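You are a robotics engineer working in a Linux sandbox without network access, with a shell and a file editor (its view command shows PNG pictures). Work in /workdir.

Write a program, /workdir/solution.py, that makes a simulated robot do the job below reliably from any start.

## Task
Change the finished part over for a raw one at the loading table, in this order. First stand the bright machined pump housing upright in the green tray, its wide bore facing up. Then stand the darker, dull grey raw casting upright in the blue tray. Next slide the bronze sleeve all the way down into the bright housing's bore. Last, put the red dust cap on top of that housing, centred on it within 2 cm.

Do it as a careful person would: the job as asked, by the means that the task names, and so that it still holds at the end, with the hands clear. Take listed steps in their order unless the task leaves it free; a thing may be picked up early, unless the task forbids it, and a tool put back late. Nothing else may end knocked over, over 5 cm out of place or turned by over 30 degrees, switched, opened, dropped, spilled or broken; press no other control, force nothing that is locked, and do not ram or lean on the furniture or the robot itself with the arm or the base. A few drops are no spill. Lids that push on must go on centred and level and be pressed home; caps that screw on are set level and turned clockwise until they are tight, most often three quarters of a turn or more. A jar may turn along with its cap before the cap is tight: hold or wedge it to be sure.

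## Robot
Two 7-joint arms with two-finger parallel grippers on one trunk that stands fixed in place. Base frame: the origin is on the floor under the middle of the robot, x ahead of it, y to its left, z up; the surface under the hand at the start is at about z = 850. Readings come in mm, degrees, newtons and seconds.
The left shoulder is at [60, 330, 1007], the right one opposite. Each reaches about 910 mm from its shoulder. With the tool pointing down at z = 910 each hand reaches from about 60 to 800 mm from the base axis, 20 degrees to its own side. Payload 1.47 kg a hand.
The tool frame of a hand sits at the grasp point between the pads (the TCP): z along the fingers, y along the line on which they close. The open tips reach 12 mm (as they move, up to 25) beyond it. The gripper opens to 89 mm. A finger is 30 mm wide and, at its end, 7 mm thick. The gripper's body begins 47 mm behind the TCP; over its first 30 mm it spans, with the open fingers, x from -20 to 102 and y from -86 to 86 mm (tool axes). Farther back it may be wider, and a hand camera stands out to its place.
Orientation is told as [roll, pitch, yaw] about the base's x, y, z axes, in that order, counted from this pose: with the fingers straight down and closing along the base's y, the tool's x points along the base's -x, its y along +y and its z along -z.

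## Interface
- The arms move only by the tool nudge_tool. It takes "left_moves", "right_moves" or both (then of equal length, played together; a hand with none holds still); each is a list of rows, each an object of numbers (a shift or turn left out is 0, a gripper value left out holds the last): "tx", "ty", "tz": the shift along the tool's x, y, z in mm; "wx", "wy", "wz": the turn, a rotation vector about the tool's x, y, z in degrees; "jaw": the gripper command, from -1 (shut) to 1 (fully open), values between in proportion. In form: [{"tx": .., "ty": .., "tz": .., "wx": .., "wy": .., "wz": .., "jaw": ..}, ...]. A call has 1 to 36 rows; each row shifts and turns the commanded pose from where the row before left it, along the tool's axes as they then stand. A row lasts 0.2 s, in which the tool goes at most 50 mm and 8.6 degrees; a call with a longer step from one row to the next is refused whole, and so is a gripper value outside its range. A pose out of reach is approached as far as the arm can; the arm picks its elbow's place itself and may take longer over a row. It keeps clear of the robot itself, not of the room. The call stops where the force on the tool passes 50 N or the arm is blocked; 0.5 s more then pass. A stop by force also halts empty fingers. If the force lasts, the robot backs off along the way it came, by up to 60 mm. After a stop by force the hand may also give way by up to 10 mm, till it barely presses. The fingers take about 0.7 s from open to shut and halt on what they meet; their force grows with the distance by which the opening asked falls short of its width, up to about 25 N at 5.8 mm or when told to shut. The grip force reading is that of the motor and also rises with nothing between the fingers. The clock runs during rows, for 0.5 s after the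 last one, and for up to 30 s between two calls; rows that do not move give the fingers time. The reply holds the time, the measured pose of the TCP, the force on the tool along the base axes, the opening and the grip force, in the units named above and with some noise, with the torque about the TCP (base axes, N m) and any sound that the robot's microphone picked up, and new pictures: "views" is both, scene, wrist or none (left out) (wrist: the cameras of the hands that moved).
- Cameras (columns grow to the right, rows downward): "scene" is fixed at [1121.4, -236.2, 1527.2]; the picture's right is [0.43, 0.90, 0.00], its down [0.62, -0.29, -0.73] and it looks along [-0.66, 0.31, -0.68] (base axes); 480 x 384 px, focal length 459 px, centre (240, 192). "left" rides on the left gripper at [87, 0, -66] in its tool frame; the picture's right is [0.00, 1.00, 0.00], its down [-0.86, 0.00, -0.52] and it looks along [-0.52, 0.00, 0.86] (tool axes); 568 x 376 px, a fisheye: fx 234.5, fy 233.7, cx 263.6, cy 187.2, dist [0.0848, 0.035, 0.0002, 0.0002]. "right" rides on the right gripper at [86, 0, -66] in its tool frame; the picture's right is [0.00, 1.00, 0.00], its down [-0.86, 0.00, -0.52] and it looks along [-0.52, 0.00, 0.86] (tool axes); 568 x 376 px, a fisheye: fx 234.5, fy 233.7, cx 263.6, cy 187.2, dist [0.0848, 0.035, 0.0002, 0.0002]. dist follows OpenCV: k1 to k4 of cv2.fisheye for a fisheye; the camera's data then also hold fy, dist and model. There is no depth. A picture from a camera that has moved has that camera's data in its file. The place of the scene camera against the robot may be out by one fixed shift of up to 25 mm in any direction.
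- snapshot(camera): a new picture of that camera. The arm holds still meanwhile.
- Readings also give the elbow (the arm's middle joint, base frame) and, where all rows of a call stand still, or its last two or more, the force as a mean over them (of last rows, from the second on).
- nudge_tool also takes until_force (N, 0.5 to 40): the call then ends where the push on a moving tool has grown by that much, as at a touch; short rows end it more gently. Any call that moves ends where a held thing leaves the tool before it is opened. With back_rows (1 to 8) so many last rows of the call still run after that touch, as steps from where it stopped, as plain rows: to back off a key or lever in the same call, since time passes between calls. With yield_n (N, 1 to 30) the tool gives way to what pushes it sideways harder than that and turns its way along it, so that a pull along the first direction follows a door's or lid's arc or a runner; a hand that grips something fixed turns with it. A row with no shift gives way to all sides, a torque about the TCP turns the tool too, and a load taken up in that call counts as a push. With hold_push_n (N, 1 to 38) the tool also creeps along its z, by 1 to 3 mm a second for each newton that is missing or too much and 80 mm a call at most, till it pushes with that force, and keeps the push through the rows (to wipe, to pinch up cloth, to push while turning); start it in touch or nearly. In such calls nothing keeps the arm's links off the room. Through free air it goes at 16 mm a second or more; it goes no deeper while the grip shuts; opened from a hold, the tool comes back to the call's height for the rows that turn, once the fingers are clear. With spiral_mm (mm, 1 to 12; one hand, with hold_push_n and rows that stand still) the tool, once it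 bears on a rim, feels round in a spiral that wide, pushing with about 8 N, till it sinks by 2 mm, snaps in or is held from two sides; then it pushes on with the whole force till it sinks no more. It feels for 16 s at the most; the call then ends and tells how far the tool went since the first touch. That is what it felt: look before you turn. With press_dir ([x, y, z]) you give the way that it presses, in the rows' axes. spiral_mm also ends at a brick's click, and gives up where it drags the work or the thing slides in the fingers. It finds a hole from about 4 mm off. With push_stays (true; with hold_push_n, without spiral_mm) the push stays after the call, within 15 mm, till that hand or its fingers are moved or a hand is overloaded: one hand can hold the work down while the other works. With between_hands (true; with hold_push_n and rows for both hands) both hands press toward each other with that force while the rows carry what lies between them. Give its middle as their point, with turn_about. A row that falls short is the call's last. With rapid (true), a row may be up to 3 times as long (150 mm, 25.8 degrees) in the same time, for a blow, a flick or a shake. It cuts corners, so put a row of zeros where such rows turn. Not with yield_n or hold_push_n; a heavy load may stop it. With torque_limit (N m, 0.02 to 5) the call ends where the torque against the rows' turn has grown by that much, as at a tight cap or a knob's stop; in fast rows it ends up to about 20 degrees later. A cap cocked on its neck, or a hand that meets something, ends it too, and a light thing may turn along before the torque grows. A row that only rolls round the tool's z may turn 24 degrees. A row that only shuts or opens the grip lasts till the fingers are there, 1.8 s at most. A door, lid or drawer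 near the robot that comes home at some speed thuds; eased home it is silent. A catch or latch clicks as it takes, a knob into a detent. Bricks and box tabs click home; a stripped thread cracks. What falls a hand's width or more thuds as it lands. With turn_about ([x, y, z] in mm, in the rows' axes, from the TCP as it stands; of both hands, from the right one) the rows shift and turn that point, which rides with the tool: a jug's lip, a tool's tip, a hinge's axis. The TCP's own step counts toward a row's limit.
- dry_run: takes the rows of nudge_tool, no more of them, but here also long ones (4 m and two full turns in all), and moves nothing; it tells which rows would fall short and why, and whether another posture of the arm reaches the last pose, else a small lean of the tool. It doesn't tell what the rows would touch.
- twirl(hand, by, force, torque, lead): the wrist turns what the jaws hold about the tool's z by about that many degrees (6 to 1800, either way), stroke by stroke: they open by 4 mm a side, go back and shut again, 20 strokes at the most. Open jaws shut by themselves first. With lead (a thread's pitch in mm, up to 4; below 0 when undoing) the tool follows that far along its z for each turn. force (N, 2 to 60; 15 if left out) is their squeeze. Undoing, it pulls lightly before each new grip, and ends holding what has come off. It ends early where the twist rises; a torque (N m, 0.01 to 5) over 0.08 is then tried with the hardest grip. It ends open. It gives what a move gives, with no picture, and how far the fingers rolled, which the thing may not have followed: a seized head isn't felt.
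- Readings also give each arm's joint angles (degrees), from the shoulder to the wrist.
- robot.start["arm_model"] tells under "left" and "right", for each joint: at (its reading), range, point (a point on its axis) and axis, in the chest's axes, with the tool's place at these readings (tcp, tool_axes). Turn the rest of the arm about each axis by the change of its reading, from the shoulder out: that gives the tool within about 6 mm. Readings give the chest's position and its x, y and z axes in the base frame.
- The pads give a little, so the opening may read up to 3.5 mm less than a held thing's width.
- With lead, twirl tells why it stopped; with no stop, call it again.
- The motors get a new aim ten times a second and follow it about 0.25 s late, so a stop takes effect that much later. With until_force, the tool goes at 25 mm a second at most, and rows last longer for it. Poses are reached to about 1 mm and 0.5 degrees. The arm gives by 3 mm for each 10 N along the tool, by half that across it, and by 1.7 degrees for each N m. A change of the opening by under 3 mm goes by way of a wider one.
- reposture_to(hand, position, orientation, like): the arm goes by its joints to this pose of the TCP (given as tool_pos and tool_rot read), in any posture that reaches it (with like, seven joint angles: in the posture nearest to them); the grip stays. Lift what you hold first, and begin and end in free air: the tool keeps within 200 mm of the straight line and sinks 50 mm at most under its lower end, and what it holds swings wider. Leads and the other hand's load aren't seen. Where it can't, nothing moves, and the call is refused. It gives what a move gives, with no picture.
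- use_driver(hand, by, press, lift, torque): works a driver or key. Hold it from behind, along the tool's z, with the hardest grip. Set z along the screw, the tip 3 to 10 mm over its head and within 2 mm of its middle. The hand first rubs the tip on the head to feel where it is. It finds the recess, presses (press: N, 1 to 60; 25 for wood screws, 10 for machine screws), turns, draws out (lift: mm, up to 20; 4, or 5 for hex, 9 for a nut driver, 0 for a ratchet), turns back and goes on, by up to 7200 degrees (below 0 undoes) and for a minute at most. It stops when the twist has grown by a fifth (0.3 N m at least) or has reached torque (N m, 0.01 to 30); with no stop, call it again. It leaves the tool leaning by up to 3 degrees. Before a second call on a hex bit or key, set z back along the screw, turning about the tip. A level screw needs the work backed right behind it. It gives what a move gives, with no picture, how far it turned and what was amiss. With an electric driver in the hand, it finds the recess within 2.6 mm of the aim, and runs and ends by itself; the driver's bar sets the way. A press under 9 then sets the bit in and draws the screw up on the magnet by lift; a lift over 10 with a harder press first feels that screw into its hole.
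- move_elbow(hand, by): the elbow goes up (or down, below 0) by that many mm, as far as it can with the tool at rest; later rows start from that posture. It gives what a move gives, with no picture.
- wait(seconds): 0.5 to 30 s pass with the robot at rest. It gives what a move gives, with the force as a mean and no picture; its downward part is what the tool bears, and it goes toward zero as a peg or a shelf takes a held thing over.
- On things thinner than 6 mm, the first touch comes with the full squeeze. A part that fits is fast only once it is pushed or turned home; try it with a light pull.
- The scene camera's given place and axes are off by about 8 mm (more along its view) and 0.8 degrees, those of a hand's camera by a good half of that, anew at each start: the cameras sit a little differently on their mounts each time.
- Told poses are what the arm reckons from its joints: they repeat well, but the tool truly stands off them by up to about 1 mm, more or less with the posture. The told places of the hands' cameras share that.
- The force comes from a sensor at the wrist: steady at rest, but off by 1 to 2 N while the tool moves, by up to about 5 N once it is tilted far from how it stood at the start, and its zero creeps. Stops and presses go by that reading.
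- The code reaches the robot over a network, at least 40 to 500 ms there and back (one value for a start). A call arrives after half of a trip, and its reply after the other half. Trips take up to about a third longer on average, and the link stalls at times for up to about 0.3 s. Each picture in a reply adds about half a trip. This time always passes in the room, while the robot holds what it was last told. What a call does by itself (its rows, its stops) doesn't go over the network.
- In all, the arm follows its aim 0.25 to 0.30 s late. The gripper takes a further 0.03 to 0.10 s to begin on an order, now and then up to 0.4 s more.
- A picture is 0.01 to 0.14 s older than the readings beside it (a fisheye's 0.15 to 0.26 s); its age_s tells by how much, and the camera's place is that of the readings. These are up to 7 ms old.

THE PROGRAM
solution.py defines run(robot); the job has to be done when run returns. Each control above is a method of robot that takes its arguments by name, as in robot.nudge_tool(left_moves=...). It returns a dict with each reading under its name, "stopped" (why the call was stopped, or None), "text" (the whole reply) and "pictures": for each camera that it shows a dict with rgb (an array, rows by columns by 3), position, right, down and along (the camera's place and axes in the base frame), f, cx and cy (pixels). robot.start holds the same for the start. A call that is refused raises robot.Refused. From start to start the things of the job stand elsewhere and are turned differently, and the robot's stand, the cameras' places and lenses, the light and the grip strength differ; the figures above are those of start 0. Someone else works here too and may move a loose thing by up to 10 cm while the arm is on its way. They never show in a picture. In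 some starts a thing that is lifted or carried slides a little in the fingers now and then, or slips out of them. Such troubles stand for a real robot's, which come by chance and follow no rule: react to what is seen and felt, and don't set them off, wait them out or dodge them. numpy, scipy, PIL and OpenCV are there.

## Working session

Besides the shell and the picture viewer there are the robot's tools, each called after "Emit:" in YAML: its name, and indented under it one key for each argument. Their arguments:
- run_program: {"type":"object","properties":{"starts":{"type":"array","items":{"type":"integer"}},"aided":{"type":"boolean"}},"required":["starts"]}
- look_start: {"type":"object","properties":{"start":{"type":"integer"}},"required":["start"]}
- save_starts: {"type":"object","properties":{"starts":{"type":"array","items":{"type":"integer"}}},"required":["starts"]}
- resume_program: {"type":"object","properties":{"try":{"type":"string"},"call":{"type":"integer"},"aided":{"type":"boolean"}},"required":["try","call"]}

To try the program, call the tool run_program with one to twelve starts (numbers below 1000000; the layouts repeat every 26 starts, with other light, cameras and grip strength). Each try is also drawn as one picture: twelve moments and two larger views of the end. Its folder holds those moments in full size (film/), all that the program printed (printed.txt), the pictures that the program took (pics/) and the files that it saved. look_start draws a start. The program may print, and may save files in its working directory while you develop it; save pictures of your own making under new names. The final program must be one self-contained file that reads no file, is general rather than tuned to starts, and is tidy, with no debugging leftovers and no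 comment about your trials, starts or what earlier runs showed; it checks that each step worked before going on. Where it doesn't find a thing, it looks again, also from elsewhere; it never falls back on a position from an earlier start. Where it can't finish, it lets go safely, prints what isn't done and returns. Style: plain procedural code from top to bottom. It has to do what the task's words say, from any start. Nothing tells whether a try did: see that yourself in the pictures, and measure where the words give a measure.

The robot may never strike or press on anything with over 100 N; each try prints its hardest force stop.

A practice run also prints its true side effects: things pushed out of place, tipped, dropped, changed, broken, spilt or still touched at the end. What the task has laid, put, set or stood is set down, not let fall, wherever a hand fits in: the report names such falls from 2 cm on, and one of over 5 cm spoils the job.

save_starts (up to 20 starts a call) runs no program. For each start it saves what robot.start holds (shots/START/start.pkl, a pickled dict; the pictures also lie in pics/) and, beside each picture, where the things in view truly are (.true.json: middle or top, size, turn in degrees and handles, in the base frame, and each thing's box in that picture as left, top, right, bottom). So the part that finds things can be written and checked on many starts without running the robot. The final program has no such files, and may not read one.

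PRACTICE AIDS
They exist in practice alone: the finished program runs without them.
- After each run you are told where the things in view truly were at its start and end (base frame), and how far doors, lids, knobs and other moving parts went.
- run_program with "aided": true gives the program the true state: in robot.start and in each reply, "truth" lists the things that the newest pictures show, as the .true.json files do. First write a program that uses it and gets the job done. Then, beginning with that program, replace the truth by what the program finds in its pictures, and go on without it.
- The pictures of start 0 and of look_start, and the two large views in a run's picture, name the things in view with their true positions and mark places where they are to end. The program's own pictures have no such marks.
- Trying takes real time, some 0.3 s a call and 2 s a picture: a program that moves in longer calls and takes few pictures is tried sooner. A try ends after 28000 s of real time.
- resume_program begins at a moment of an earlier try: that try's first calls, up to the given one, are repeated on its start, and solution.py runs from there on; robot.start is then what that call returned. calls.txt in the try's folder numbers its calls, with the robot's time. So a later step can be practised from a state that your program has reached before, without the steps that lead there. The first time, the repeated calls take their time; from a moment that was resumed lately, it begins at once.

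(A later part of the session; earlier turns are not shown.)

Emit:
run_program:
  starts: [148,149,150,151,152,153,154,155,156,157,158,159]

```text
start 148: the program ran to its end; ended at 383 s after 123 calls; force stops 0; side effects: none; picture: runs/049_start148/film.png
truly, at the start (base frame, mm): machined pump housing middle [494.0, -232.0, 898.0], turned -90.0 degrees; green parts tray top [580.0, 64.0, 854.0], turned -90.0 degrees; raw casting middle [507.0, 133.0, 898.0], turned -90.0 degrees; blue parts tray top [537.0, -271.0, 854.0], turned -90.0 degrees; bronze sleeve middle [318.0, -325.0, 877.0], turned -127.0 degrees; dust cap middle [337.0, 140.0, 866.0], turned 162.0 degrees; parts tray middle [580.0, 64.0, 867.0], turned -90.0 degrees; left table drawer middle [432.0, 190.0, 726.0], slid to 0.0 (shut 0.0, open 320.0); parts tray middle [537.0, -271.0, 867.0], turned -90.0 degrees; sponge middle [380.0, 400.0, 866.0]
truly, at the end (base frame, mm): machined pump housing middle [610.0, 9.0, 898.0], turned -122.0 degrees; green parts tray top [580.0, 64.0, 854.0], turned -90.0 degrees; raw casting middle [502.0, -236.0, 898.0], turned -120.0 degrees; blue parts tray top [537.0, -271.0, 854.0], turned -90.0 degrees; bronze sleeve middle [613.0, 8.0, 917.0], turned 174.0 degrees; No 1 housing's bore top [613.0, 8.0, 888.0], turned -128.0 degrees; dust cap middle [613.0, 8.0, 960.0], turned 162.0 degrees; chip brush middle [400.0, 550.0, 859.0], turned -90.0 degrees; sponge middle [380.0, 400.0, 866.0]; tool holder middle [330.0, -905.0, 937.0], turned -90.0 degrees; hex key middle [600.0, -546.0, 852.0], turned -78.0 degrees; right table drawer middle [432.0, -460.0, 726.0], slid to 0.0 (shut 0.0, open 320.0); tool holder rack middle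 [435.0, -905.0, 881.0], turned 0.0 degrees; pin gauge block middle [615.0, -736.0, 865.0], turned -90.0 degrees
truly, parts that move: left table drawer slides from 0 (shut) to 320 (open) mm: 0 at the start, 0 to 0 on the way, 0 at the end; right table drawer slides from 0 (shut) to 320 (open) mm: 0 at the start, 0 to 0 on the way, 0 at the end
Done.

start 149: the program ran to its end; ended at 364 s after 122 calls; force stops 0; side effects: none; picture: runs/049_start149/film.png
truly, at the start (base frame, mm): machined pump housing middle [544.0, -157.0, 898.0], turned -90.0 degrees; green parts tray top [630.0, 139.0, 854.0], turned -90.0 degrees; raw casting middle [557.0, 208.0, 898.0], turned -90.0 degrees; bronze sleeve middle [377.0, -192.0, 877.0], turned -113.0 degrees; dust cap middle [409.0, 105.0, 866.0], turned -40.0 degrees; sponge middle [430.0, 400.0, 866.0]; parts tray middle [587.0, -196.0, 867.0], turned -90.0 degrees; parts tray middle [630.0, 139.0, 867.0], turned -90.0 degrees; left table drawer middle [482.0, 190.0, 726.0], slid to 0.0 (shut 0.0, open 320.0)
truly, at the end (base frame, mm): machined pump housing middle [675.0, 87.0, 898.0], turned -121.0 degrees; green parts tray top [630.0, 139.0, 854.0], turned -90.0 degrees; raw casting middle [540.0, -144.0, 898.0], turned -45.0 degrees; blue parts tray top [587.0, -196.0, 854.0], turned -90.0 degrees; bronze sleeve middle [678.0, 86.0, 917.0], turned -83.0 degrees; No 1 housing's bore top [678.0, 86.0, 888.0], turned -127.0 degrees; dust cap middle [677.0, 87.0, 960.0], turned -40.0 degrees; chip brush middle [450.0, 550.0, 859.0], turned -90.0 degrees; sponge middle [430.0, 400.0, 866.0]; tool holder middle [380.0, -905.0, 937.0], turned -90.0 degrees; pin gauge middle [665.0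, -597.0, 893.0], turned -90.0 degrees; pin gauge middle [665.0, -629.0, 893.0], turned -90.0 degrees; hex key middle [650.0, -471.0, 852.0], turned -78.0 degrees; pin gauge middle [665.0, -661.0, 893.0], turned -90.0 degrees; right table drawer middle [482.0, -460.0, 726.0], slid to 0.0 (shut 0.0, open 320.0)
truly, parts that move: left table drawer slides from 0 (shut) to 320 (open) mm: 0 at the start, 0 to 0 on the way, 0 at the end; right table drawer slides from 0 (shut) to 320 (open) mm: 0 at the start, 0 to 0 on the way, 0 at the end
Done.

start 150: the program ran to its end; ended at 449 s after 168 calls; force stops 0; side effects: none; picture: runs/049_start150/film.png
truly, at the start (base frame, mm): machined pump housing middle [697.0, -186.0, 898.0], turned -90.0 degrees; green parts tray top [783.0, 110.0, 854.0], turned -90.0 degrees; raw casting middle [710.0, 179.0, 898.0], turned -90.0 degrees; blue parts tray top [740.0, -225.0, 854.0], turned -90.0 degrees; bronze sleeve middle [404.0, -166.0, 877.0], turned 48.0 degrees; No 1 housing's bore top [700.0, -185.0, 888.0], turned -96.0 degrees; dust cap middle [471.0, 207.0, 866.0], turned 48.0 degrees; sponge middle [430.0, 400.0, 866.0]
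truly, at the end (base frame, mm): machined pump housing middle [719.0, 39.0, 898.0], turned -2.0 degrees; green parts tray top [783.0, 110.0, 854.0], turned -90.0 degrees; raw casting middle [692.0, -278.0, 898.0], turned -137.0 degrees; blue parts tray top [740.0, -225.0, 854.0], turned -90.0 degrees; bronze sleeve middle [718.0, 41.0, 917.0], turned 48.0 degrees; No 1 housing's bore top [718.0, 42.0, 888.0], turned -8.0 degrees; dust cap middle [717.0, 40.0, 960.0], turned -27.0 degrees; chip brush middle [450.0, 550.0, 859.0], turned -90.0 degrees; sponge middle [430.0, 400.0, 866.0]; right table drawer middle [482.0, -460.0, 726.0], slid to 0.0 (shut 0.0, open 320.0)
truly, parts that move: right table drawer slides from 0 (shut) to 320 (open) mm: 0 at the start, 0 to 0 on the way, 0 at the end; left table drawer slides from 0 (shut) to 320 (open) mm: 0 at the start, 0 to 0 on the way, 0 at the end
Done.

start 151: the program ran to its end; ended at 516 s after 182 calls; force stops 0; side effects: none; picture: runs/049_start151/film.png
truly, at the start (base frame, mm): machined pump housing middle [460.0, -236.0, 898.0], turned -90.0 degrees; green parts tray top [546.0, 60.0, 854.0], turned -90.0 degrees; raw casting middle [473.0, 129.0, 898.0], turned -90.0 degrees; blue parts tray top [503.0, -275.0, 854.0], turned -90.0 degrees; bronze sleeve middle [321.0, -191.0, 877.0], turned -90.0 degrees; No 1 housing's bore top [463.0, -235.0, 888.0], turned -96.0 degrees; dust cap middle [326.0, 162.0, 866.0], turned 47.0 degrees; parts tray middle [546.0, 60.0, 867.0], turned -90.0 degrees; parts tray middle [503.0, -275.0, 867.0], turned -90.0 degrees; sponge middle [380.0, 350.0, 866.0]; left table drawer middle [432.0, 140.0, 726.0], slid to 0.0 (shut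 0.0, open 320.0); hex key middle [566.0, -550.0, 852.0], turned -78.0 degrees
truly, at the end (base frame, mm): machined pump housing middle [592.0, 6.0, 898.0], turned -105.0 degrees; green parts tray top [546.0, 60.0, 854.0], turned -90.0 degrees; raw casting middle [470.0, -241.0, 898.0], turned -126.0 degrees; blue parts tray top [503.0, -275.0, 854.0], turned -90.0 degrees; bronze sleeve middle [595.0, 7.0, 917.0], turned -75.0 degrees; No 1 housing's bore top [595.0, 6.0, 888.0], turned -111.0 degrees; dust cap middle [595.0, 6.0, 960.0], turned -27.0 degrees; chip brush middle [400.0, 500.0, 859.0], turned -90.0 degrees; sponge middle [380.0, 350.0, 866.0]; hex key middle [566.0, -550.0, 852.0], turned -78.0 degrees; pin gauge middle [581.0, -676.0, 893.0], turned -90.0 degrees; right table drawer middle [432.0, -510.0, 726.0], slid to 0.0 (shut 0.0, open 320.0); pin gauge block middle [581.0, -740.0, 865.0], turned -90.0 degrees; parts tray middle [503.0, -275.0, 867.0], turned -90.0 degrees
truly, parts that move: left table drawer slides from 0 (shut) to 320 (open) mm: 0 at the start, 0 to 0 on the way, 0 at the end; right table drawer slides from 0 (shut) to 320 (open) mm: 0 at the start, 0 to 0 on the way, 0 at the end
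The casting slipped on the way.
Done.

start 152: the program ran to its end; ended at 347 s after 132 calls; force stops 0; side effects: none; picture: runs/049_start152/film.png
truly, at the start (base frame, mm): machined pump housing middle [594.0, -38.0, 898.0], turned -90.0 degrees; green parts tray top [680.0, 258.0, 854.0], turned -90.0 degrees; raw casting middle [607.0, 327.0, 898.0], turned -90.0 degrees; blue parts tray top [637.0, -77.0, 854.0], turned -90.0 degrees; bronze sleeve middle [433.0, 37.0, 877.0], turned -13.0 degrees; No 1 housing's bore top [597.0, -37.0, 888.0], turned -96.0 degrees; dust cap middle [430.0, 258.0, 866.0], turned 112.0 degrees; sponge middle [480.0, 400.0, 866.0]; parts tray middle [680.0, 258.0, 867.0], turned -90.0 degrees; parts tray middle [637.0, -77.0, 867.0], turned -90.0 degrees; left table drawer middle [532.0, 190.0, 726.0], slid to 0.0 (shut 0.0, open 320.0); chip brush middle [500.0, 550.0, 859.0], turned -90.0 degrees
truly, at the end (base frame, mm): machined pump housing middle [679.0, 205.0, 898.0], turned -78.0 degrees; raw casting middle [589.0, -26.0, 898.0], turned -91.0 degrees; blue parts tray top [637.0, -77.0, 854.0], turned -90.0 degrees; bronze sleeve middle [681.0, 206.0, 917.0], turned -13.0 degrees; No 1 housing's bore top [681.0, 206.0, 888.0], turned -84.0 degrees; dust cap middle [680.0, 206.0, 960.0], turned 114.0 degrees; chip brush middle [500.0, 550.0, 859.0], turned -90.0 degrees; sponge middle [480.0, 400.0, 866.0]
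truly, parts that move: left table drawer slides from 0 (shut) to 320 (open) mm: 0 at the start, 0 to 0 on the way, 0 at the end
Done.

start 153: the program ran to its end; ended at 344 s after 123 calls; force stops 0; side effects: none; picture: runs/049_start153/film.png
truly, at the start (base frame, mm): machined pump housing middle [594.0, -189.0, 898.0], turned -90.0 degrees; green parts tray top [680.0, 107.0, 854.0], turned -90.0 degrees; raw casting middle [607.0, 176.0, 898.0], turned -90.0 degrees; blue parts tray top [637.0, -228.0, 854.0], turned -90.0 degrees; bronze sleeve middle [410.0, -244.0, 877.0], turned 2.0 degrees; dust cap middle [467.0, 186.0, 866.0], turned 93.0 degrees; parts tray middle [680.0, 107.0, 867.0], turned -90.0 degrees; sponge middle [480.0, 450.0, 866.0]; left table drawer middle [532.0, 240.0, 726.0], slid to 0.0 (shut 0.0, open 320.0); parts tray middle [637.0, -228.0, 867.0], turned -90.0 degrees
truly, at the end (base frame, mm): machined pump housing middle [616.0, 36.0, 898.0], turned -135.0 degrees; green parts tray top [680.0, 107.0, 854.0], turned -90.0 degrees; raw casting middle [573.0, -160.0, 898.0], turned -16.0 degrees; blue parts tray top [637.0, -228.0, 854.0], turned -90.0 degrees; bronze sleeve middle [618.0, 35.0, 917.0], turned 2.0 degrees; No 1 housing's bore top [618.0, 35.0, 888.0], turned -141.0 degrees; dust cap middle [618.0, 35.0, 960.0], turned 107.0 degrees; sponge middle [480.0, 450.0, 866.0]; chip brush middle [500.0, 600.0, 859.0], turned -90.0 degrees; tool holder rack middle [535.0, -855.0, 881.0], turned 0.0 degrees
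truly, parts that move: left table drawer slides from 0 (shut) to 320 (open) mm: 0 at the start, 0 to 0 on the way, 0 at the end; right table drawer slides from 0 (shut) to 320 (open) mm: 0 at the start, 0 to 0 on the way, 0 at the end
Done.

start 154: the program ran to its end; ended at 457 s after 152 calls; force stops 0; side effects: none; picture: runs/049_start154/film.png
truly, at the start (base frame, mm): machined pump housing middle [494.0, -59.0, 898.0], turned -90.0 degrees; green parts tray top [580.0, 237.0, 854.0], turned -90.0 degrees; raw casting middle [507.0, 306.0, 898.0], turned -90.0 degrees; blue parts tray top [537.0, -98.0, 854.0], turned -90.0 degrees; bronze sleeve middle [316.0, -133.0, 877.0], turned 91.0 degrees; dust cap middle [327.0, 220.0, 866.0], turned 60.0 degrees; parts tray middle [537.0, -98.0, 867.0], turned -90.0 degrees; sponge middle [380.0, 400.0, 866.0]; parts tray middle [580.0, 237.0, 867.0], turned -90.0 degrees
truly, at the end (base frame, mm): machined pump housing middle [625.0, 184.0, 898.0], turned -90.0 degrees; green parts tray top [580.0, 237.0, 854.0], turned -90.0 degrees; raw casting middle [535.0, -83.0, 898.0], turned -94.0 degrees; blue parts tray top [537.0, -98.0, 854.0], turned -90.0 degrees; bronze sleeve middle [628.0, 185.0, 917.0], turned 92.0 degrees; No 1 housing's bore top [628.0, 185.0, 888.0], turned -96.0 degrees; dust cap middle [627.0, 185.0, 960.0], turned 0.0 degrees; chip brush middle [400.0, 550.0, 859.0], turned -90.0 degrees; sponge middle [380.0, 400.0, 866.0]; pin gauge middle [615.0, -563.0, 893.0], turned -90.0 degrees; pin gauge middle [615.0, -595.0, 893.0], turned -90.0 degrees; pin gauge middle [615.0, -531.0, 893.0], turned -90.0 degrees; tool holder middle [330.0, -905.0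, 937.0], turned -90.0 degrees; pin gauge middle [615.0, -627.0, 893.0], turned -90.0 degrees; pin gauge middle [615.0, -499.0, 893.0], turned -90.0 degrees; pin gauge block middle [615.0, -563.0, 865.0], turned -90.0 degrees
truly, parts that move: right table drawer slides from 0 (shut) to 320 (open) mm: 0 at the start, 0 to 0 on the way, 0 at the end; left table drawer slides from 0 (shut) to 320 (open) mm: 0 at the start, 0 to 0 on the way, 0 at the end
Done.

start 155: the program ran to its end; ended at 397 s after 154 calls; force stops 0; side effects: none; picture: runs/049_start155/film.png
truly, at the start (base frame, mm): machined pump housing middle [637.0, -236.0, 898.0], turned -90.0 degrees; green parts tray top [723.0, 60.0, 854.0], turned -90.0 degrees; raw casting middle [650.0, 129.0, 898.0], turned -90.0 degrees; blue parts tray top [680.0, -275.0, 854.0], turned -90.0 degrees; bronze sleeve middle [419.0, -162.0, 877.0], turned 18.0 degrees; No 1 housing's bore top [640.0, -235.0, 888.0], turned -96.0 degrees; dust cap middle [462.0, -43.0, 866.0], turned 176.0 degrees; sponge middle [430.0, 350.0, 866.0]; left table drawer middle [482.0, 140.0, 726.0], slid to 0.0 (shut 0.0, open 320.0); parts tray middle [723.0, 60.0, 867.0], turned -90.0 degrees
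truly, at the end (base frame, mm): machined pump housing middle [659.0, -12.0, 898.0], turned -163.0 degrees; green parts tray top [723.0, 60.0, 854.0], turned -90.0 degrees; raw casting middle [646.0, -239.0, 898.0], turned -124.0 degrees; blue parts tray top [680.0, -275.0, 854.0], turned -90.0 degrees; bronze sleeve middle [661.0, -14.0, 917.0], turned 19.0 degrees; No 1 housing's bore top [661.0, -14.0, 888.0], turned -169.0 degrees; dust cap middle [661.0, -13.0, 960.0], turned -154.0 degrees; chip brush middle [450.0, 500.0, 859.0], turned -90.0 degrees; sponge middle [430.0, 350.0, 866.0]; right table drawer middle [482.0, -510.0, 726.0], slid to 0.0 (shut 0.0, open 320.0)
truly, parts that move: left table drawer slides from 0 (shut) to 320 (open) mm: 0 at the start, 0 to 0 on the way, 0 at the end; right table drawer slides from 0 (shut) to 320 (open) mm: 0 at the start, 0 to 0 on the way, 0 at the end
The casting slipped on the way.
Done.

start 156: the program ran to its end; ended at 363 s after 131 calls; force stops 0; side effects: none; picture: runs/049_start156/film.png
truly, at the start (base frame, mm): machined pump housing middle [544.0, -71.0, 898.0], turned -90.0 degrees; green parts tray top [630.0, 225.0, 854.0], turned -90.0 degrees; raw casting middle [557.0, 294.0, 898.0], turned -90.0 degrees; blue parts tray top [587.0, -110.0, 854.0], turned -90.0 degrees; bronze sleeve middle [381.0, -125.0, 877.0], turned 87.0 degrees; dust cap middle [376.0, 195.0, 866.0], turned -178.0 degrees; parts tray middle [587.0, -110.0, 867.0], turned -90.0 degrees; sponge middle [430.0, 400.0, 866.0]; parts tray middle [630.0, 225.0, 867.0], turned -90.0 degrees; left table drawer middle [482.0, 190.0, 726.0], slid to 0.0 (shut 0.0, open 320.0)
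truly, at the end (base frame, mm): machined pump housing middle [676.0, 173.0, 898.0], turned -77.0 degrees; green parts tray top [630.0, 225.0, 854.0], turned -90.0 degrees; raw casting middle [554.0, -75.0, 898.0], turned -90.0 degrees; blue parts tray top [587.0, -110.0, 854.0], turned -90.0 degrees; bronze sleeve middle [679.0, 175.0, 917.0], turned 87.0 degrees; No 1 housing's bore top [679.0, 175.0, 888.0], turned -83.0 degrees; dust cap middle [679.0, 175.0, 960.0], turned 180.0 degrees; chip brush middle [450.0, 550.0, 859.0], turned -90.0 degrees; sponge middle [430.0, 400.0, 866.0]; pin gauge middle [665.0, -575.0, 893.0], turned -90.0 degrees; pin gauge middle [665.0, -543.0, 893.0], turned -90.0 degrees; pin gauge middle [665.0, -607.0, 893.0], turned -90.0 degrees; pin gauge middle [665.0, -511.0, 893.0], turned -90.0 degrees; right table drawer middle [482.0, -460.0, 726.0], slid to 0.0 (shut 0.0, open 320.0); pin gauge block middle [665.0, -575.0, 865.0], turned -90.0 degrees
truly, parts that move: left table drawer slides from 0 (shut) to 320 (open) mm: 0 at the start, 0 to 0 on the way, 0 at the end; right table drawer slides from 0 (shut) to 320 (open) mm: 0 at the start, 0 to 0 on the way, 0 at the end
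Done.

start 157: the program ran to its end; ended at 406 s after 128 calls; force stops 0; side effects: none; picture: runs/049_start157/film.png
truly, at the start (base frame, mm): machined pump housing middle [542.0, -186.0, 898.0], turned -90.0 degrees; green parts tray top [629.0, 110.0, 854.0], turned -90.0 degrees; raw casting middle [556.0, 179.0, 898.0], turned -90.0 degrees; blue parts tray top [585.0, -225.0, 854.0], turned -90.0 degrees; bronze sleeve middle [345.0, -179.0, 877.0], turned 98.0 degrees; No 1 housing's bore top [545.0, -185.0, 888.0], turned -96.0 degrees; dust cap middle [386.0, 206.0, 866.0], turned 82.0 degrees; parts tray middle [585.0, -225.0, 867.0], turned -90.0 degrees; parts tray middle [629.0, 110.0, 867.0], turned -90.0 degrees; right table drawer middle [432.0, -460.0, 726.0], slid to 0.0 (shut 0.0, open 320.0); sponge middle [380.0, 400.0, 866.0]; hex key middle [649.0, -500.0, 852.0], turned -78.0 degrees
truly, at the end (base frame, mm): machined pump housing middle [627.0, 58.0, 898.0], turned 179.0 degrees; raw casting middle [536.0, -175.0, 898.0], turned -15.0 degrees; blue parts tray top [585.0, -225.0, 854.0], turned -90.0 degrees; bronze sleeve middle [628.0, 56.0, 917.0], turned 83.0 degrees; No 1 housing's bore top [628.0, 56.0, 888.0], turned 173.0 degrees; dust cap middle [629.0, 56.0, 960.0], turned 84.0 degrees; chip brush middle [400.0, 550.0, 859.0], turned -90.0 degrees; sponge middle [380.0, 400.0, 866.0]; tool holder middle [330.0, -905.0, 937.0], turned -90.0 degrees; right table drawer middle [432.0, -460.0, 726.0], slid to 0.0 (shut 0.0, open 320.0); tool holder rack middle [435.0, -905.0, 881.0], turned 0.0 degrees; hex key middle [649.0, -500.0, 852.0], turned -78.0 degrees
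truly, parts that move: right table drawer slides from 0 (shut) to 320 (open) mm: 0 at the start, 0 to 0 on the way, 0 at the end; left table drawer slides from 0 (shut) to 320 (open) mm: 0 at the start, 0 to 0 on the way, 0 at the end
Done.

start 158: the program ran to its end; ended at 378 s after 132 calls; force stops 0; side effects: none; picture: runs/049_start158/film.png
truly, at the start (base frame, mm): machined pump housing middle [494.0, -236.0, 898.0], turned -90.0 degrees; green parts tray top [580.0, 60.0, 854.0], turned -90.0 degrees; raw casting middle [507.0, 129.0, 898.0], turned -90.0 degrees; blue parts tray top [537.0, -275.0, 854.0], turned -90.0 degrees; bronze sleeve middle [324.0, -320.0, 877.0], turned 18.0 degrees; No 1 housing's bore top [497.0, -235.0, 888.0], turned -96.0 degrees; dust cap middle [340.0, -38.0, 866.0], turned 18.0 degrees; parts tray middle [580.0, 60.0, 867.0], turned -90.0 degrees; parts tray middle [537.0, -275.0, 867.0], turned -90.0 degrees
truly, at the end (base frame, mm): machined pump housing middle [610.0, 7.0, 898.0], turned -121.0 degrees; green parts tray top [580.0, 60.0, 854.0], turned -90.0 degrees; raw casting middle [505.0, -241.0, 898.0], turned -121.0 degrees; blue parts tray top [537.0, -275.0, 854.0], turned -90.0 degrees; bronze sleeve middle [613.0, 6.0, 917.0], turned 18.0 degrees; No 1 housing's bore top [613.0, 6.0, 888.0], turned -127.0 degrees; dust cap middle [613.0, 6.0, 960.0], turned 18.0 degrees; chip brush middle [400.0, 550.0, 859.0], turned -90.0 degrees; sponge middle [380.0, 400.0, 866.0]; tool holder middle [330.0, -905.0, 937.0], turned -90.0 degrees; hex key middle [600.0, -550.0, 852.0], turned -78.0 degrees; right table drawer middle [432.0, -460.0, 726.0], slid to 0.0 (shut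 0.0, open 320.0); tool holder rack middle [435.0, -905.0, 881.0], turned 0.0 degrees; pin gauge block middle [615.0, -740.0, 865.0], turned -90.0 degrees
truly, parts that move: right table drawer slides from 0 (shut) to 320 (open) mm: 0 at the start, 0 to 0 on the way, 0 at the end; left table drawer slides from 0 (shut) to 320 (open) mm: 0 at the start, 0 to 0 on the way, 0 at the end
Done.

start 159: the program ran to its end; ended at 338 s after 122 calls; force stops 0; side effects: none; picture: runs/049_start159/film.png
truly, at the start (base frame, mm): machined pump housing middle [562.0, -186.0, 898.0], turned -90.0 degrees; green parts tray top [649.0, 110.0, 854.0], turned -90.0 degrees; raw casting middle [576.0, 179.0, 898.0], turned -90.0 degrees; blue parts tray top [605.0, -225.0, 854.0], turned -90.0 degrees; bronze sleeve middle [424.0, -141.0, 877.0], turned -90.0 degrees; dust cap middle [437.0, 143.0, 866.0], turned 165.0 degrees; sponge middle [480.0, 400.0, 866.0]; parts tray middle [649.0, 110.0, 867.0], turned -90.0 degrees; parts tray middle [605.0, -225.0, 867.0], turned -90.0 degrees
truly, at the end (base frame, mm): machined pump housing middle [586.0, 37.0, 898.0], turned -105.0 degrees; green parts tray top [649.0, 110.0, 854.0], turned -90.0 degrees; raw casting middle [556.0, -174.0, 898.0], turned -16.0 degrees; blue parts tray top [605.0, -225.0, 854.0], turned -90.0 degrees; bronze sleeve middle [589.0, 38.0, 917.0], turned -73.0 degrees; No 1 housing's bore top [589.0, 38.0, 888.0], turned -111.0 degrees; dust cap middle [589.0, 38.0, 960.0], turned 162.0 degrees; chip brush middle [500.0, 550.0, 859.0], turned -90.0 degrees; sponge middle [480.0, 400.0, 866.0]
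truly, parts that move: right table drawer slides from 0 (shut) to 320 (open) mm: 0 at the start, 0 to 0 on the way, 0 at the end; left table drawer slides from 0 (shut) to 320 (open) mm: 0 at the start, 0 to 0 on the way, 0 at the end
Done.
```

View /workdir/runs/049_start151/film.png

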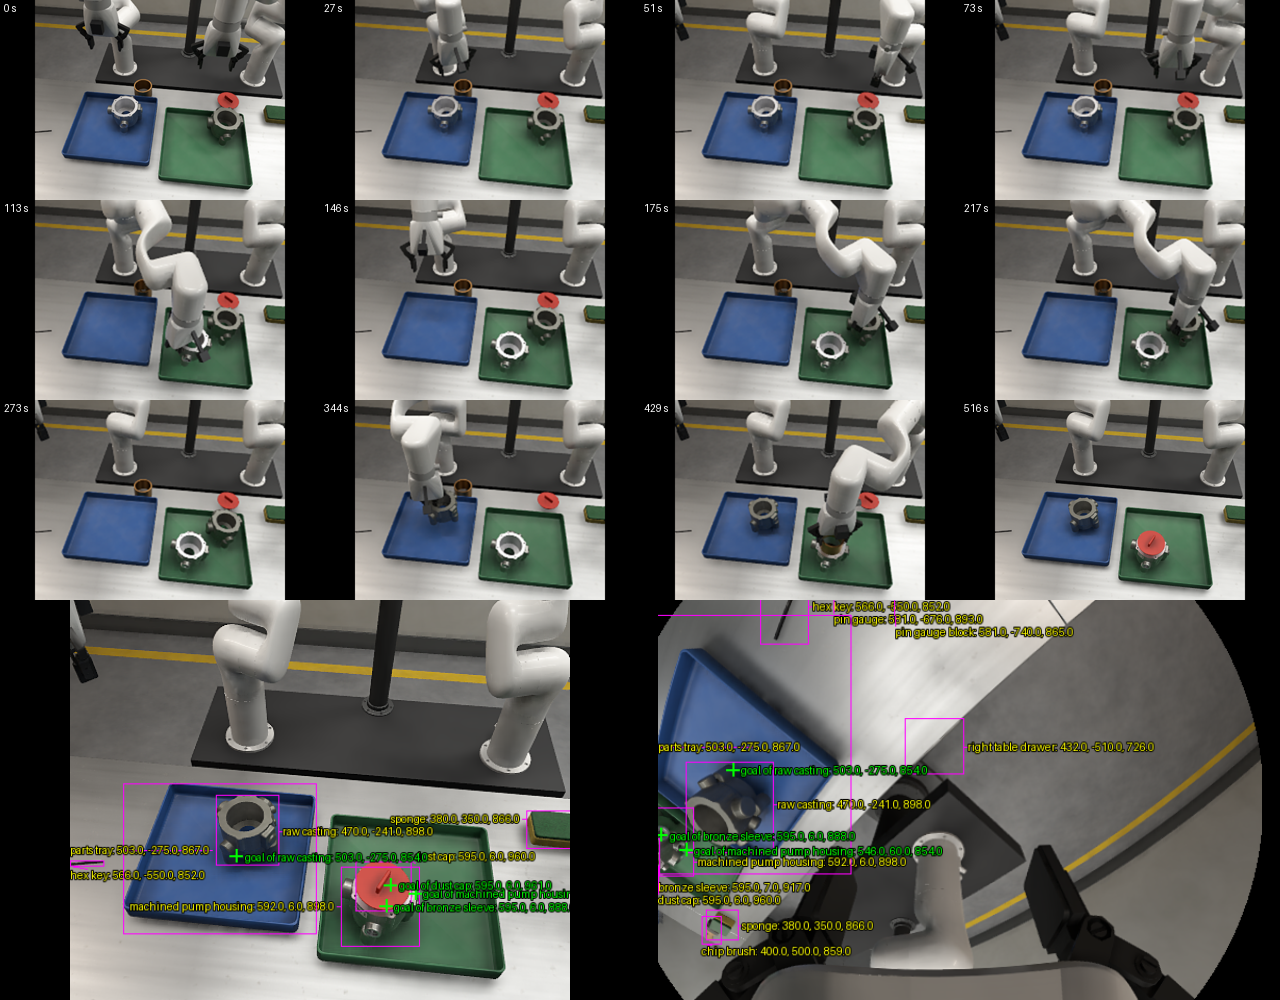

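Emit:
run_program:
  starts: [160,161,162,163,164,165,166,167,168,169,170,171]

```text
start 160: the program ran to its end; ended at 402 s after 144 calls; force stops 0; side effects: none; picture: runs/050_start160/film.png
truly, at the start (base frame, mm): machined pump housing middle [650.0, -186.0, 898.0], turned -90.0 degrees; green parts tray top [736.0, 110.0, 854.0], turned -90.0 degrees; raw casting middle [663.0, 179.0, 898.0], turned -90.0 degrees; blue parts tray top [693.0, -225.0, 854.0], turned -90.0 degrees; bronze sleeve middle [375.0, -72.0, 877.0], turned 110.0 degrees; No 1 housing's bore top [653.0, -185.0, 888.0], turned -96.0 degrees; dust cap middle [457.0, 206.0, 866.0], turned -100.0 degrees; tool holder middle [380.0, -905.0, 937.0], turned -90.0 degrees; tool holder middle [520.0, -905.0, 945.0], turned -90.0 degrees; tool holder rack middle [485.0, -905.0, 881.0], turned 0.0 degrees; sponge middle [430.0, 400.0, 866.0]; tool holder middle [590.0, -905.0, 949.0], turned -90.0 degrees
truly, at the end (base frame, mm): machined pump housing middle [671.0, 40.0, 898.0], turned 180.0 degrees; green parts tray top [736.0, 110.0, 854.0], turned -90.0 degrees; raw casting middle [660.0, -192.0, 898.0], turned -105.0 degrees; blue parts tray top [693.0, -225.0, 854.0], turned -90.0 degrees; bronze sleeve middle [672.0, 37.0, 917.0], turned 110.0 degrees; No 1 housing's bore top [672.0, 37.0, 888.0], turned 174.0 degrees; dust cap middle [670.0, 37.0, 960.0], turned -25.0 degrees; chip brush middle [450.0, 550.0, 859.0], turned -90.0 degrees; sponge middle [430.0, 400.0, 866.0]
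truly, parts that move: left table drawer slides from 0 (shut) to 320 (open) mm: 0 at the start, 0 to 0 on the way, 0 at the end; right table drawer slides from 0 (shut) to 320 (open) mm: 0 at the start, 0 to 0 on the way, 0 at the end
Done.

start 161: the program ran to its end; ended at 326 s after 124 calls; force stops 0; side effects: none; picture: runs/050_start161/film.png
truly, at the start (base frame, mm): machined pump housing middle [544.0, 0.0, 898.0], turned -90.0 degrees; green parts tray top [630.0, 296.0, 854.0], turned -90.0 degrees; raw casting middle [557.0, 365.0, 898.0], turned -90.0 degrees; blue parts tray top [587.0, -39.0, 854.0], turned -90.0 degrees; bronze sleeve middle [391.0, 62.0, 877.0], turned -6.0 degrees; dust cap middle [383.0, 286.0, 866.0], turned -159.0 degrees; sponge middle [430.0, 450.0, 866.0]; parts tray middle [630.0, 296.0, 867.0], turned -90.0 degrees; parts tray middle [587.0, -39.0, 867.0], turned -90.0 degrees; chip brush middle [450.0, 600.0, 859.0], turned -90.0 degrees; left table drawer middle [482.0, 240.0, 726.0], slid to 0.0 (shut 0.0, open 320.0)
truly, at the end (base frame, mm): machined pump housing middle [676.0, 241.0, 898.0], turned -74.0 degrees; green parts tray top [630.0, 296.0, 854.0], turned -90.0 degrees; raw casting middle [555.0, -75.0, 898.0], turned -88.0 degrees; blue parts tray top [587.0, -39.0, 854.0], turned -90.0 degrees; bronze sleeve middle [679.0, 243.0, 917.0], turned -7.0 degrees; No 1 housing's bore top [679.0, 243.0, 888.0], turned -80.0 degrees; dust cap middle [679.0, 243.0, 960.0], turned -175.0 degrees; chip brush middle [450.0, 600.0, 859.0], turned -90.0 degrees; sponge middle [430.0, 450.0, 866.0]; tool holder middle [380.0, -855.0, 937.0], turned -90.0 degrees; tool holder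 rack middle [485.0, -855.0, 881.0], turned 0.0 degrees; pin gauge middle [665.0, -568.0, 893.0], turned -90.0 degrees; pin gauge middle [665.0, -536.0, 893.0], turned -90.0 degrees; pin gauge middle [665.0, -504.0, 893.0], turned -90.0 degrees; pin gauge middle [665.0, -472.0, 893.0], turned -90.0 degrees
truly, parts that move: left table drawer slides from 0 (shut) to 320 (open) mm: 0 at the start, 0 to 0 on the way, 0 at the end
Done.

start 162: the program ran to its end; ended at 343 s after 122 calls; force stops 0; side effects: none; picture: runs/050_start162/film.png
truly, at the start (base frame, mm): machined pump housing middle [578.0, -186.0, 898.0], turned -90.0 degrees; green parts tray top [665.0, 110.0, 854.0], turned -90.0 degrees; raw casting middle [592.0, 179.0, 898.0], turned -90.0 degrees; blue parts tray top [621.0, -225.0, 854.0], turned -90.0 degrees; bronze sleeve middle [374.0, -149.0, 877.0], turned -98.0 degrees; No 1 housing's bore top [581.0, -185.0, 888.0], turned -96.0 degrees; dust cap middle [456.0, 52.0, 866.0], turned 104.0 degrees; parts tray middle [665.0, 110.0, 867.0], turned -90.0 degrees; parts tray middle [621.0, -225.0, 867.0], turned -90.0 degrees
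truly, at the end (base frame, mm): machined pump housing middle [600.0, 37.0, 898.0], turned -120.0 degrees; green parts tray top [665.0, 110.0, 854.0], turned -90.0 degrees; raw casting middle [560.0, -156.0, 898.0], turned -15.0 degrees; blue parts tray top [621.0, -225.0, 854.0], turned -90.0 degrees; bronze sleeve middle [603.0, 36.0, 917.0], turned -114.0 degrees; No 1 housing's bore top [603.0, 36.0, 888.0], turned -126.0 degrees; dust cap middle [603.0, 36.0, 960.0], turned 104.0 degrees; chip brush middle [450.0, 550.0, 859.0], turned -90.0 degrees; sponge middle [430.0, 400.0, 866.0]; right table drawer middle [482.0, -460.0, 726.0], slid to 0.0 (shut 0.0, open 320.0)
truly, parts that move: right table drawer slides from 0 (shut) to 320 (open) mm: 0 at the start, 0 to 0 on the way, 0 at the end; left table drawer slides from 0 (shut) to 320 (open) mm: 0 at the start, 0 to 0 on the way, 0 at the end
Done.

start 163: the program ran to its end; ended at 355 s after 124 calls; force stops 0; side effects: none; picture: runs/050_start163/film.png
truly, at the start (base frame, mm): machined pump housing middle [494.0, -128.0, 898.0], turned -90.0 degrees; green parts tray top [580.0, 168.0, 854.0], turned -90.0 degrees; raw casting middle [507.0, 237.0, 898.0], turned -90.0 degrees; blue parts tray top [537.0, -167.0, 854.0], turned -90.0 degrees; bronze sleeve middle [332.0, -134.0, 877.0], turned -21.0 degrees; No 1 housing's bore top [497.0, -127.0, 888.0], turned -96.0 degrees; dust cap middle [335.0, 117.0, 866.0], turned 74.0 degrees; parts tray middle [537.0, -167.0, 867.0], turned -90.0 degrees; parts tray middle [580.0, 168.0, 867.0], turned -90.0 degrees; sponge middle [380.0, 350.0, 866.0]
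truly, at the end (base frame, mm): machined pump housing middle [626.0, 114.0, 898.0], turned -90.0 degrees; green parts tray top [580.0, 168.0, 854.0], turned -90.0 degrees; raw casting middle [504.0, -132.0, 898.0], turned -92.0 degrees; blue parts tray top [537.0, -167.0, 854.0], turned -90.0 degrees; bronze sleeve middle [629.0, 115.0, 917.0], turned 55.0 degrees; No 1 housing's bore top [629.0, 115.0, 888.0], turned -96.0 degrees; dust cap middle [630.0, 115.0, 960.0], turned 134.0 degrees; chip brush middle [400.0, 500.0, 859.0], turned -90.0 degrees; sponge middle [380.0, 350.0, 866.0]; pin gauge middle [615.0, -568.0, 893.0], turned -90.0 degrees; pin gauge middle [615.0, -600.0, 893.0], turned -90.0 degrees; pin gauge middle [615.0, -632.0, 893.0], turned -90.0 degrees; pin gauge middle [615.0, -664.0, 893.0], turned -90.0 degrees; hex key middle [600.0, -442.0, 852.0], turned -78.0 degrees; pin gauge block middle [615.0, -632.0, 865.0], turned -90.0 degrees; right table drawer middle [432.0, -510.0, 726.0], slid to 0.0 (shut 0.0, open 320.0)
truly, parts that move: left table drawer slides from 0 (shut) to 320 (open) mm: 0 at the start, 0 to 0 on the way, 0 at the end; right table drawer slides from 0 (shut) to 320 (open) mm: 0 at the start, 0 to 0 on the way, 0 at the end
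Done.

start 164: the program ran to its end; ended at 396 s after 128 calls; force stops 0; side effects: none; picture: runs/050_start164/film.png
truly, at the start (base frame, mm): machined pump housing middle [544.0, -169.0, 898.0], turned -90.0 degrees; green parts tray top [630.0, 127.0, 854.0], turned -90.0 degrees; raw casting middle [557.0, 196.0, 898.0], turned -90.0 degrees; blue parts tray top [587.0, -208.0, 854.0], turned -90.0 degrees; bronze sleeve middle [379.0, -190.0, 877.0], turned -51.0 degrees; No 1 housing's bore top [547.0, -168.0, 888.0], turned -96.0 degrees; dust cap middle [376.0, 156.0, 866.0], turned -81.0 degrees; sponge middle [430.0, 350.0, 866.0]; parts tray middle [630.0, 127.0, 867.0], turned -90.0 degrees; left table drawer middle [482.0, 140.0, 726.0], slid to 0.0 (shut 0.0, open 320.0); chip brush middle [450.0, 500.0, 859.0], turned -90.0 degrees; parts tray middle [587.0, -208.0, 867.0], turned -90.0 degrees
truly, at the end (base frame, mm): machined pump housing middle [565.0, 54.0, 898.0], turned -105.0 degrees; green parts tray top [630.0, 127.0, 854.0], turned -90.0 degrees; raw casting middle [543.0, -155.0, 898.0], turned -31.0 degrees; blue parts tray top [587.0, -208.0, 854.0], turned -90.0 degrees; bronze sleeve middle [568.0, 54.0, 917.0], turned -36.0 degrees; No 1 housing's bore top [568.0, 54.0, 888.0], turned -111.0 degrees; dust cap middle [568.0, 53.0, 960.0], turned -176.0 degrees; chip brush middle [450.0, 500.0, 859.0], turned -90.0 degrees; sponge middle [430.0, 350.0, 866.0]; right table drawer middle [482.0, -510.0, 726.0], slid to 0.0 (shut 0.0, open 320.0); hex key middle [650.0, -483.0, 852.0], turned -78.0 degrees
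truly, parts that move: left table drawer slides from 0 (shut) to 320 (open) mm: 0 at the start, 0 to 0 on the way, 0 at the end; right table drawer slides from 0 (shut) to 320 (open) mm: 0 at the start, 0 to 0 on the way, 0 at the end
Done.

start 165: the program ran to its end; ended at 382 s after 125 calls; force stops 0; side effects: none; picture: runs/050_start165/film.png
truly, at the start (base frame, mm): machined pump housing middle [544.0, -158.0, 898.0], turned -90.0 degrees; green parts tray top [630.0, 138.0, 854.0], turned -90.0 degrees; raw casting middle [557.0, 207.0, 898.0], turned -90.0 degrees; bronze sleeve middle [376.0, -176.0, 877.0], turned 43.0 degrees; dust cap middle [397.0, 117.0, 866.0], turned -53.0 degrees; parts tray middle [630.0, 138.0, 867.0], turned -90.0 degrees; parts tray middle [587.0, -197.0, 867.0], turned -90.0 degrees; sponge middle [430.0, 400.0, 866.0]
truly, at the end (base frame, mm): machined pump housing middle [674.0, 88.0, 898.0], turned -121.0 degrees; green parts tray top [630.0, 138.0, 854.0], turned -90.0 degrees; raw casting middle [539.0, -147.0, 898.0], turned -46.0 degrees; blue parts tray top [587.0, -197.0, 854.0], turned -90.0 degrees; bronze sleeve middle [677.0, 87.0, 917.0], turned 26.0 degrees; No 1 housing's bore top [677.0, 87.0, 888.0], turned -127.0 degrees; dust cap middle [676.0, 87.0, 960.0], turned -37.0 degrees; chip brush middle [450.0, 550.0, 859.0], turned -90.0 degrees; sponge middle [430.0, 400.0, 866.0]; tool holder middle [380.0, -905.0, 937.0], turned -90.0 degrees; pin gauge middle [665.0, -598.0, 893.0], turned -90.0 degrees; pin gauge middle [665.0, -630.0, 893.0], turned -90.0 degrees; pin gauge middle [665.0, -662.0, 893.0], turned -90.0 degrees; hex key middle [650.0, -472.0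, 852.0], turned -78.0 degrees; right table drawer middle [482.0, -460.0, 726.0], slid to 0.0 (shut 0.0, open 320.0)
truly, parts that move: right table drawer slides from 0 (shut) to 320 (open) mm: 0 at the start, 0 to 0 on the way, 0 at the end; left table drawer slides from 0 (shut) to 320 (open) mm: 0 at the start, 0 to 0 on the way, 0 at the end
Done.

start 166: the program ran to its end; ended at 359 s after 126 calls; force stops 0; side effects: none; picture: runs/050_start166/film.png
truly, at the start (base frame, mm): machined pump housing middle [494.0, -65.0, 898.0], turned -90.0 degrees; green parts tray top [580.0, 231.0, 854.0], turned -90.0 degrees; raw casting middle [507.0, 300.0, 898.0], turned -90.0 degrees; bronze sleeve middle [320.0, -63.0, 877.0], turned 105.0 degrees; No 1 housing's bore top [497.0, -64.0, 888.0], turned -96.0 degrees; dust cap middle [330.0, 162.0, 866.0], turned 169.0 degrees; parts tray middle [537.0, -104.0, 867.0], turned -90.0 degrees; sponge middle [380.0, 400.0, 866.0]; parts tray middle [580.0, 231.0, 867.0], turned -90.0 degrees; left table drawer middle [432.0, 190.0, 726.0], slid to 0.0 (shut 0.0, open 320.0)
truly, at the end (base frame, mm): machined pump housing middle [626.0, 178.0, 898.0], turned -76.0 degrees; green parts tray top [580.0, 231.0, 854.0], turned -90.0 degrees; raw casting middle [549.0, -68.0, 898.0], turned -92.0 degrees; blue parts tray top [537.0, -104.0, 854.0], turned -90.0 degrees; bronze sleeve middle [629.0, 180.0, 917.0], turned 105.0 degrees; No 1 housing's bore top [629.0, 180.0, 888.0], turned -82.0 degrees; dust cap middle [630.0, 179.0, 960.0], turned 166.0 degrees; chip brush middle [400.0, 550.0, 859.0], turned -90.0 degrees; sponge middle [380.0, 400.0, 866.0]; pin gauge middle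 [615.0, -569.0, 893.0], turned -90.0 degrees; pin gauge middle [615.0, -537.0, 893.0], turned -90.0 degrees; pin gauge middle [615.0, -601.0, 893.0], turned -90.0 degrees; tool holder middle [330.0, -905.0, 937.0], turned -90.0 degrees; pin gauge middle [615.0, -505.0, 893.0], turned -90.0 degrees; pin gauge middle [615.0, -633.0, 893.0], turned -90.0 degrees; pin gauge block middle [615.0, -569.0, 865.0], turned -90.0 degrees
truly, parts that move: left table drawer slides from 0 (shut) to 320 (open) mm: 0 at the start, 0 to 0 on the way, 0 at the end
Done.

start 167: the program ran to its end; ended at 334 s after 122 calls; force stops 0; side effects: none; picture: runs/050_start167/film.png
truly, at the start (base frame, mm): machined pump housing middle [544.0, -2.0, 898.0], turned -90.0 degrees; green parts tray top [630.0, 294.0, 854.0], turned -90.0 degrees; raw casting middle [557.0, 363.0, 898.0], turned -90.0 degrees; blue parts tray top [587.0, -41.0, 854.0], turned -90.0 degrees; bronze sleeve middle [362.0, -117.0, 877.0], turned -11.0 degrees; dust cap middle [394.0, 245.0, 866.0], turned 158.0 degrees; parts tray middle [587.0, -41.0, 867.0], turned -90.0 degrees; sponge middle [430.0, 450.0, 866.0]
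truly, at the end (base frame, mm): machined pump housing middle [676.0, 243.0, 898.0], turned -92.0 degrees; green parts tray top [630.0, 294.0, 854.0], turned -90.0 degrees; raw casting middle [555.0, -77.0, 898.0], turned -89.0 degrees; blue parts tray top [587.0, -41.0, 854.0], turned -90.0 degrees; bronze sleeve middle [679.0, 244.0, 917.0], turned -10.0 degrees; No 1 housing's bore top [679.0, 244.0, 888.0], turned -98.0 degrees; dust cap middle [678.0, 245.0, 960.0], turned 160.0 degrees; chip brush middle [450.0, 600.0, 859.0], turned -90.0 degrees; sponge middle [430.0, 450.0, 866.0]; tool holder middle [380.0, -855.0, 937.0], turned -90.0 degrees; tool holder middle [520.0, -855.0, 945.0], turned -90.0 degrees; tool holder rack middle [485.0, -855.0, 881.0], turned 0.0 degrees; pin gauge middle [665.0, -570.0, 893.0], turned -90.0 degrees; pin gauge middle [665.0, -538.0, 893.0], turned -90.0 degrees; pin gauge middle [665.0, -506.0, 893.0], turned -90.0 degrees; pin gauge middle [665.0, -474.0, 893.0], turned -90.0 degrees
truly, parts that move: right table drawer slides from 0 (shut) to 320 (open) mm: 0 at the start, 0 to 0 on the way, 0 at the end; left table drawer slides from 0 (shut) to 320 (open) mm: 0 at the start, 0 to 0 on the way, 0 at the end
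Done.

start 168: the program ran to its end; ended at 379 s after 139 calls; force stops 0; side effects: none; picture: runs/050_start168/film.png
truly, at the start (base frame, mm): machined pump housing middle [544.0, -128.0, 898.0], turned -90.0 degrees; green parts tray top [630.0, 168.0, 854.0], turned -90.0 degrees; raw casting middle [557.0, 237.0, 898.0], turned -90.0 degrees; bronze sleeve middle [366.0, 73.0, 877.0], turned -10.0 degrees; dust cap middle [394.0, 234.0, 866.0], turned -14.0 degrees; parts tray middle [587.0, -167.0, 867.0], turned -90.0 degrees; sponge middle [430.0, 400.0, 866.0]; parts tray middle [630.0, 168.0, 867.0], turned -90.0 degrees; left table drawer middle [482.0, 190.0, 726.0], slid to 0.0 (shut 0.0, open 320.0)
truly, at the end (base frame, mm): machined pump housing middle [676.0, 119.0, 898.0], turned -138.0 degrees; green parts tray top [630.0, 168.0, 854.0], turned -90.0 degrees; raw casting middle [539.0, -113.0, 898.0], turned -76.0 degrees; blue parts tray top [587.0, -167.0, 854.0], turned -90.0 degrees; bronze sleeve middle [678.0, 117.0, 917.0], turned -10.0 degrees; No 1 housing's bore top [678.0, 117.0, 888.0], turned -144.0 degrees; dust cap middle [677.0, 117.0, 960.0], turned -16.0 degrees; chip brush middle [450.0, 550.0, 859.0], turned -90.0 degrees; sponge middle [430.0, 400.0, 866.0]; pin gauge middle [665.0, -568.0, 893.0], turned -90.0 degrees; pin gauge middle [665.0, -600.0, 893.0], turned -90.0 degrees; pin gauge middle [665.0, -664.0, 893.0], turned -90.0 degrees; right table drawer middle [482.0, -460.0, 726.0], slid to 0.0 (shut 0.0, open 320.0)
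truly, parts that move: left table drawer slides from 0 (shut) to 320 (open) mm: 0 at the start, 0 to 0 on the way, 0 at the end; right table drawer slides from 0 (shut) to 320 (open) mm: 0 at the start, 0 to 0 on the way, 0 at the end
The housing slipped on the way.
Done.

start 169: the program ran to its end; ended at 393 s after 130 calls; force stops 0; side effects: none; picture: runs/050_start169/film.png
truly, at the start (base frame, mm): machined pump housing middle [594.0, -282.0, 898.0], turned -90.0 degrees; green parts tray top [680.0, 14.0, 854.0], turned -90.0 degrees; raw casting middle [607.0, 83.0, 898.0], turned -90.0 degrees; bronze sleeve middle [414.0, -192.0, 877.0], turned 17.0 degrees; dust cap middle [451.0, 80.0, 866.0], turned -23.0 degrees; sponge middle [480.0, 350.0, 866.0]; parts tray middle [680.0, 14.0, 867.0], turned -90.0 degrees; parts tray middle [637.0, -321.0, 867.0], turned -90.0 degrees
truly, at the end (base frame, mm): machined pump housing middle [615.0, -58.0, 898.0], turned -103.0 degrees; green parts tray top [680.0, 14.0, 854.0], turned -90.0 degrees; raw casting middle [603.0, -358.0, 898.0], turned -60.0 degrees; blue parts tray top [637.0, -321.0, 854.0], turned -90.0 degrees; bronze sleeve middle [618.0, -57.0, 917.0], turned 18.0 degrees; No 1 housing's bore top [618.0, -57.0, 888.0], turned -109.0 degrees; dust cap middle [618.0, -57.0, 960.0], turned -13.0 degrees; chip brush middle [500.0, 500.0, 859.0], turned -90.0 degrees; sponge middle [480.0, 350.0, 866.0]
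truly, parts that move: right table drawer slides from 0 (shut) to 320 (open) mm: 0 at the start, 0 to 0 on the way, 0 at the end; left table drawer slides from 0 (shut) to 320 (open) mm: 0 at the start, 0 to 0 on the way, 0 at the end
Done.

start 170: the program ran to its end; ended at 363 s after 128 calls; force stops 0; side effects: none; picture: runs/050_start170/film.png
truly, at the start (base frame, mm): machined pump housing middle [494.0, -101.0, 898.0], turned -90.0 degrees; green parts tray top [580.0, 195.0, 854.0], turned -90.0 degrees; raw casting middle [507.0, 264.0, 898.0], turned -90.0 degrees; blue parts tray top [537.0, -140.0, 854.0], turned -90.0 degrees; bronze sleeve middle [327.0, 2.0, 877.0], turned 25.0 degrees; dust cap middle [362.0, 221.0, 866.0], turned 119.0 degrees; parts tray middle [537.0, -140.0, 867.0], turned -90.0 degrees; sponge middle [380.0, 350.0, 866.0]; parts tray middle [580.0, 195.0, 867.0], turned -90.0 degrees
truly, at the end (base frame, mm): machined pump housing middle [626.0, 142.0, 898.0], turned -92.0 degrees; green parts tray top [580.0, 195.0, 854.0], turned -90.0 degrees; raw casting middle [535.0, -104.0, 898.0], turned -91.0 degrees; blue parts tray top [537.0, -140.0, 854.0], turned -90.0 degrees; bronze sleeve middle [629.0, 143.0, 917.0], turned 22.0 degrees; No 1 housing's bore top [629.0, 143.0, 888.0], turned -98.0 degrees; dust cap middle [629.0, 143.0, 960.0], turned 122.0 degrees; chip brush middle [400.0, 500.0, 859.0], turned -90.0 degrees; sponge middle [380.0, 350.0, 866.0]; pin gauge middle [615.0, -573.0, 893.0], turned -90.0 degrees; pin gauge middle [615.0, -541.0, 893.0], turned -90.0 degrees; pin gauge middle [615.0, -605.0, 893.0], turned -90.0 degrees; pin gauge middle [615.0, -637.0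, 893.0], turned -90.0 degrees; pin gauge middle [615.0, -669.0, 893.0], turned -90.0 degrees; pin gauge block middle [615.0, -605.0, 865.0], turned -90.0 degrees; right table drawer middle [432.0, -510.0, 726.0], slid to 0.0 (shut 0.0, open 320.0)
truly, parts that move: right table drawer slides from 0 (shut) to 320 (open) mm: 0 at the start, 0 to 0 on the way, 0 at the end; left table drawer slides from 0 (shut) to 320 (open) mm: 0 at the start, 0 to 0 on the way, 0 at the end
Done.

start 171: the program ran to its end; ended at 336 s after 122 calls; force stops 0; side effects: none; picture: runs/050_start171/film.png
truly, at the start (base frame, mm): machined pump housing middle [543.0, -186.0, 898.0], turned -90.0 degrees; green parts tray top [629.0, 110.0, 854.0], turned -90.0 degrees; raw casting middle [556.0, 179.0, 898.0], turned -90.0 degrees; blue parts tray top [586.0, -225.0, 854.0], turned -90.0 degrees; bronze sleeve middle [336.0, -356.0, 877.0], turned -82.0 degrees; dust cap middle [419.0, 265.0, 866.0], turned -166.0 degrees; parts tray middle [586.0, -225.0, 867.0], turned -90.0 degrees; parts tray middle [629.0, 110.0, 867.0], turned -90.0 degrees; sponge middle [380.0, 400.0, 866.0]
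truly, at the end (base frame, mm): machined pump housing middle [626.0, 59.0, 898.0], turned -179.0 degrees; raw casting middle [538.0, -174.0, 898.0], turned -16.0 degrees; blue parts tray top [586.0, -225.0, 854.0], turned -90.0 degrees; bronze sleeve middle [627.0, 57.0, 917.0], turned -127.0 degrees; No 1 housing's bore top [627.0, 57.0, 888.0], turned 175.0 degrees; dust cap middle [626.0, 56.0, 960.0], turned 166.0 degrees; chip brush middle [400.0, 550.0, 859.0], turned -90.0 degrees; sponge middle [380.0, 400.0, 866.0]; tool holder middle [330.0, -905.0, 937.0], turned -90.0 degrees; right table drawer middle [432.0, -460.0, 726.0], slid to 0.0 (shut 0.0, open 320.0); tool holder rack middle [435.0, -905.0, 881.0], turned 0.0 degrees; hex key middle [649.0, -500.0, 852.0], turned -78.0 degrees
truly, parts that move: right table drawer slides from 0 (shut) to 320 (open) mm: 0 at the start, 0 to 0 on the way, 0 at the end; left table drawer slides from 0 (shut) to 320 (open) mm: 0 at the start, 0 to 0 on the way, 0 at the end
Done.
```

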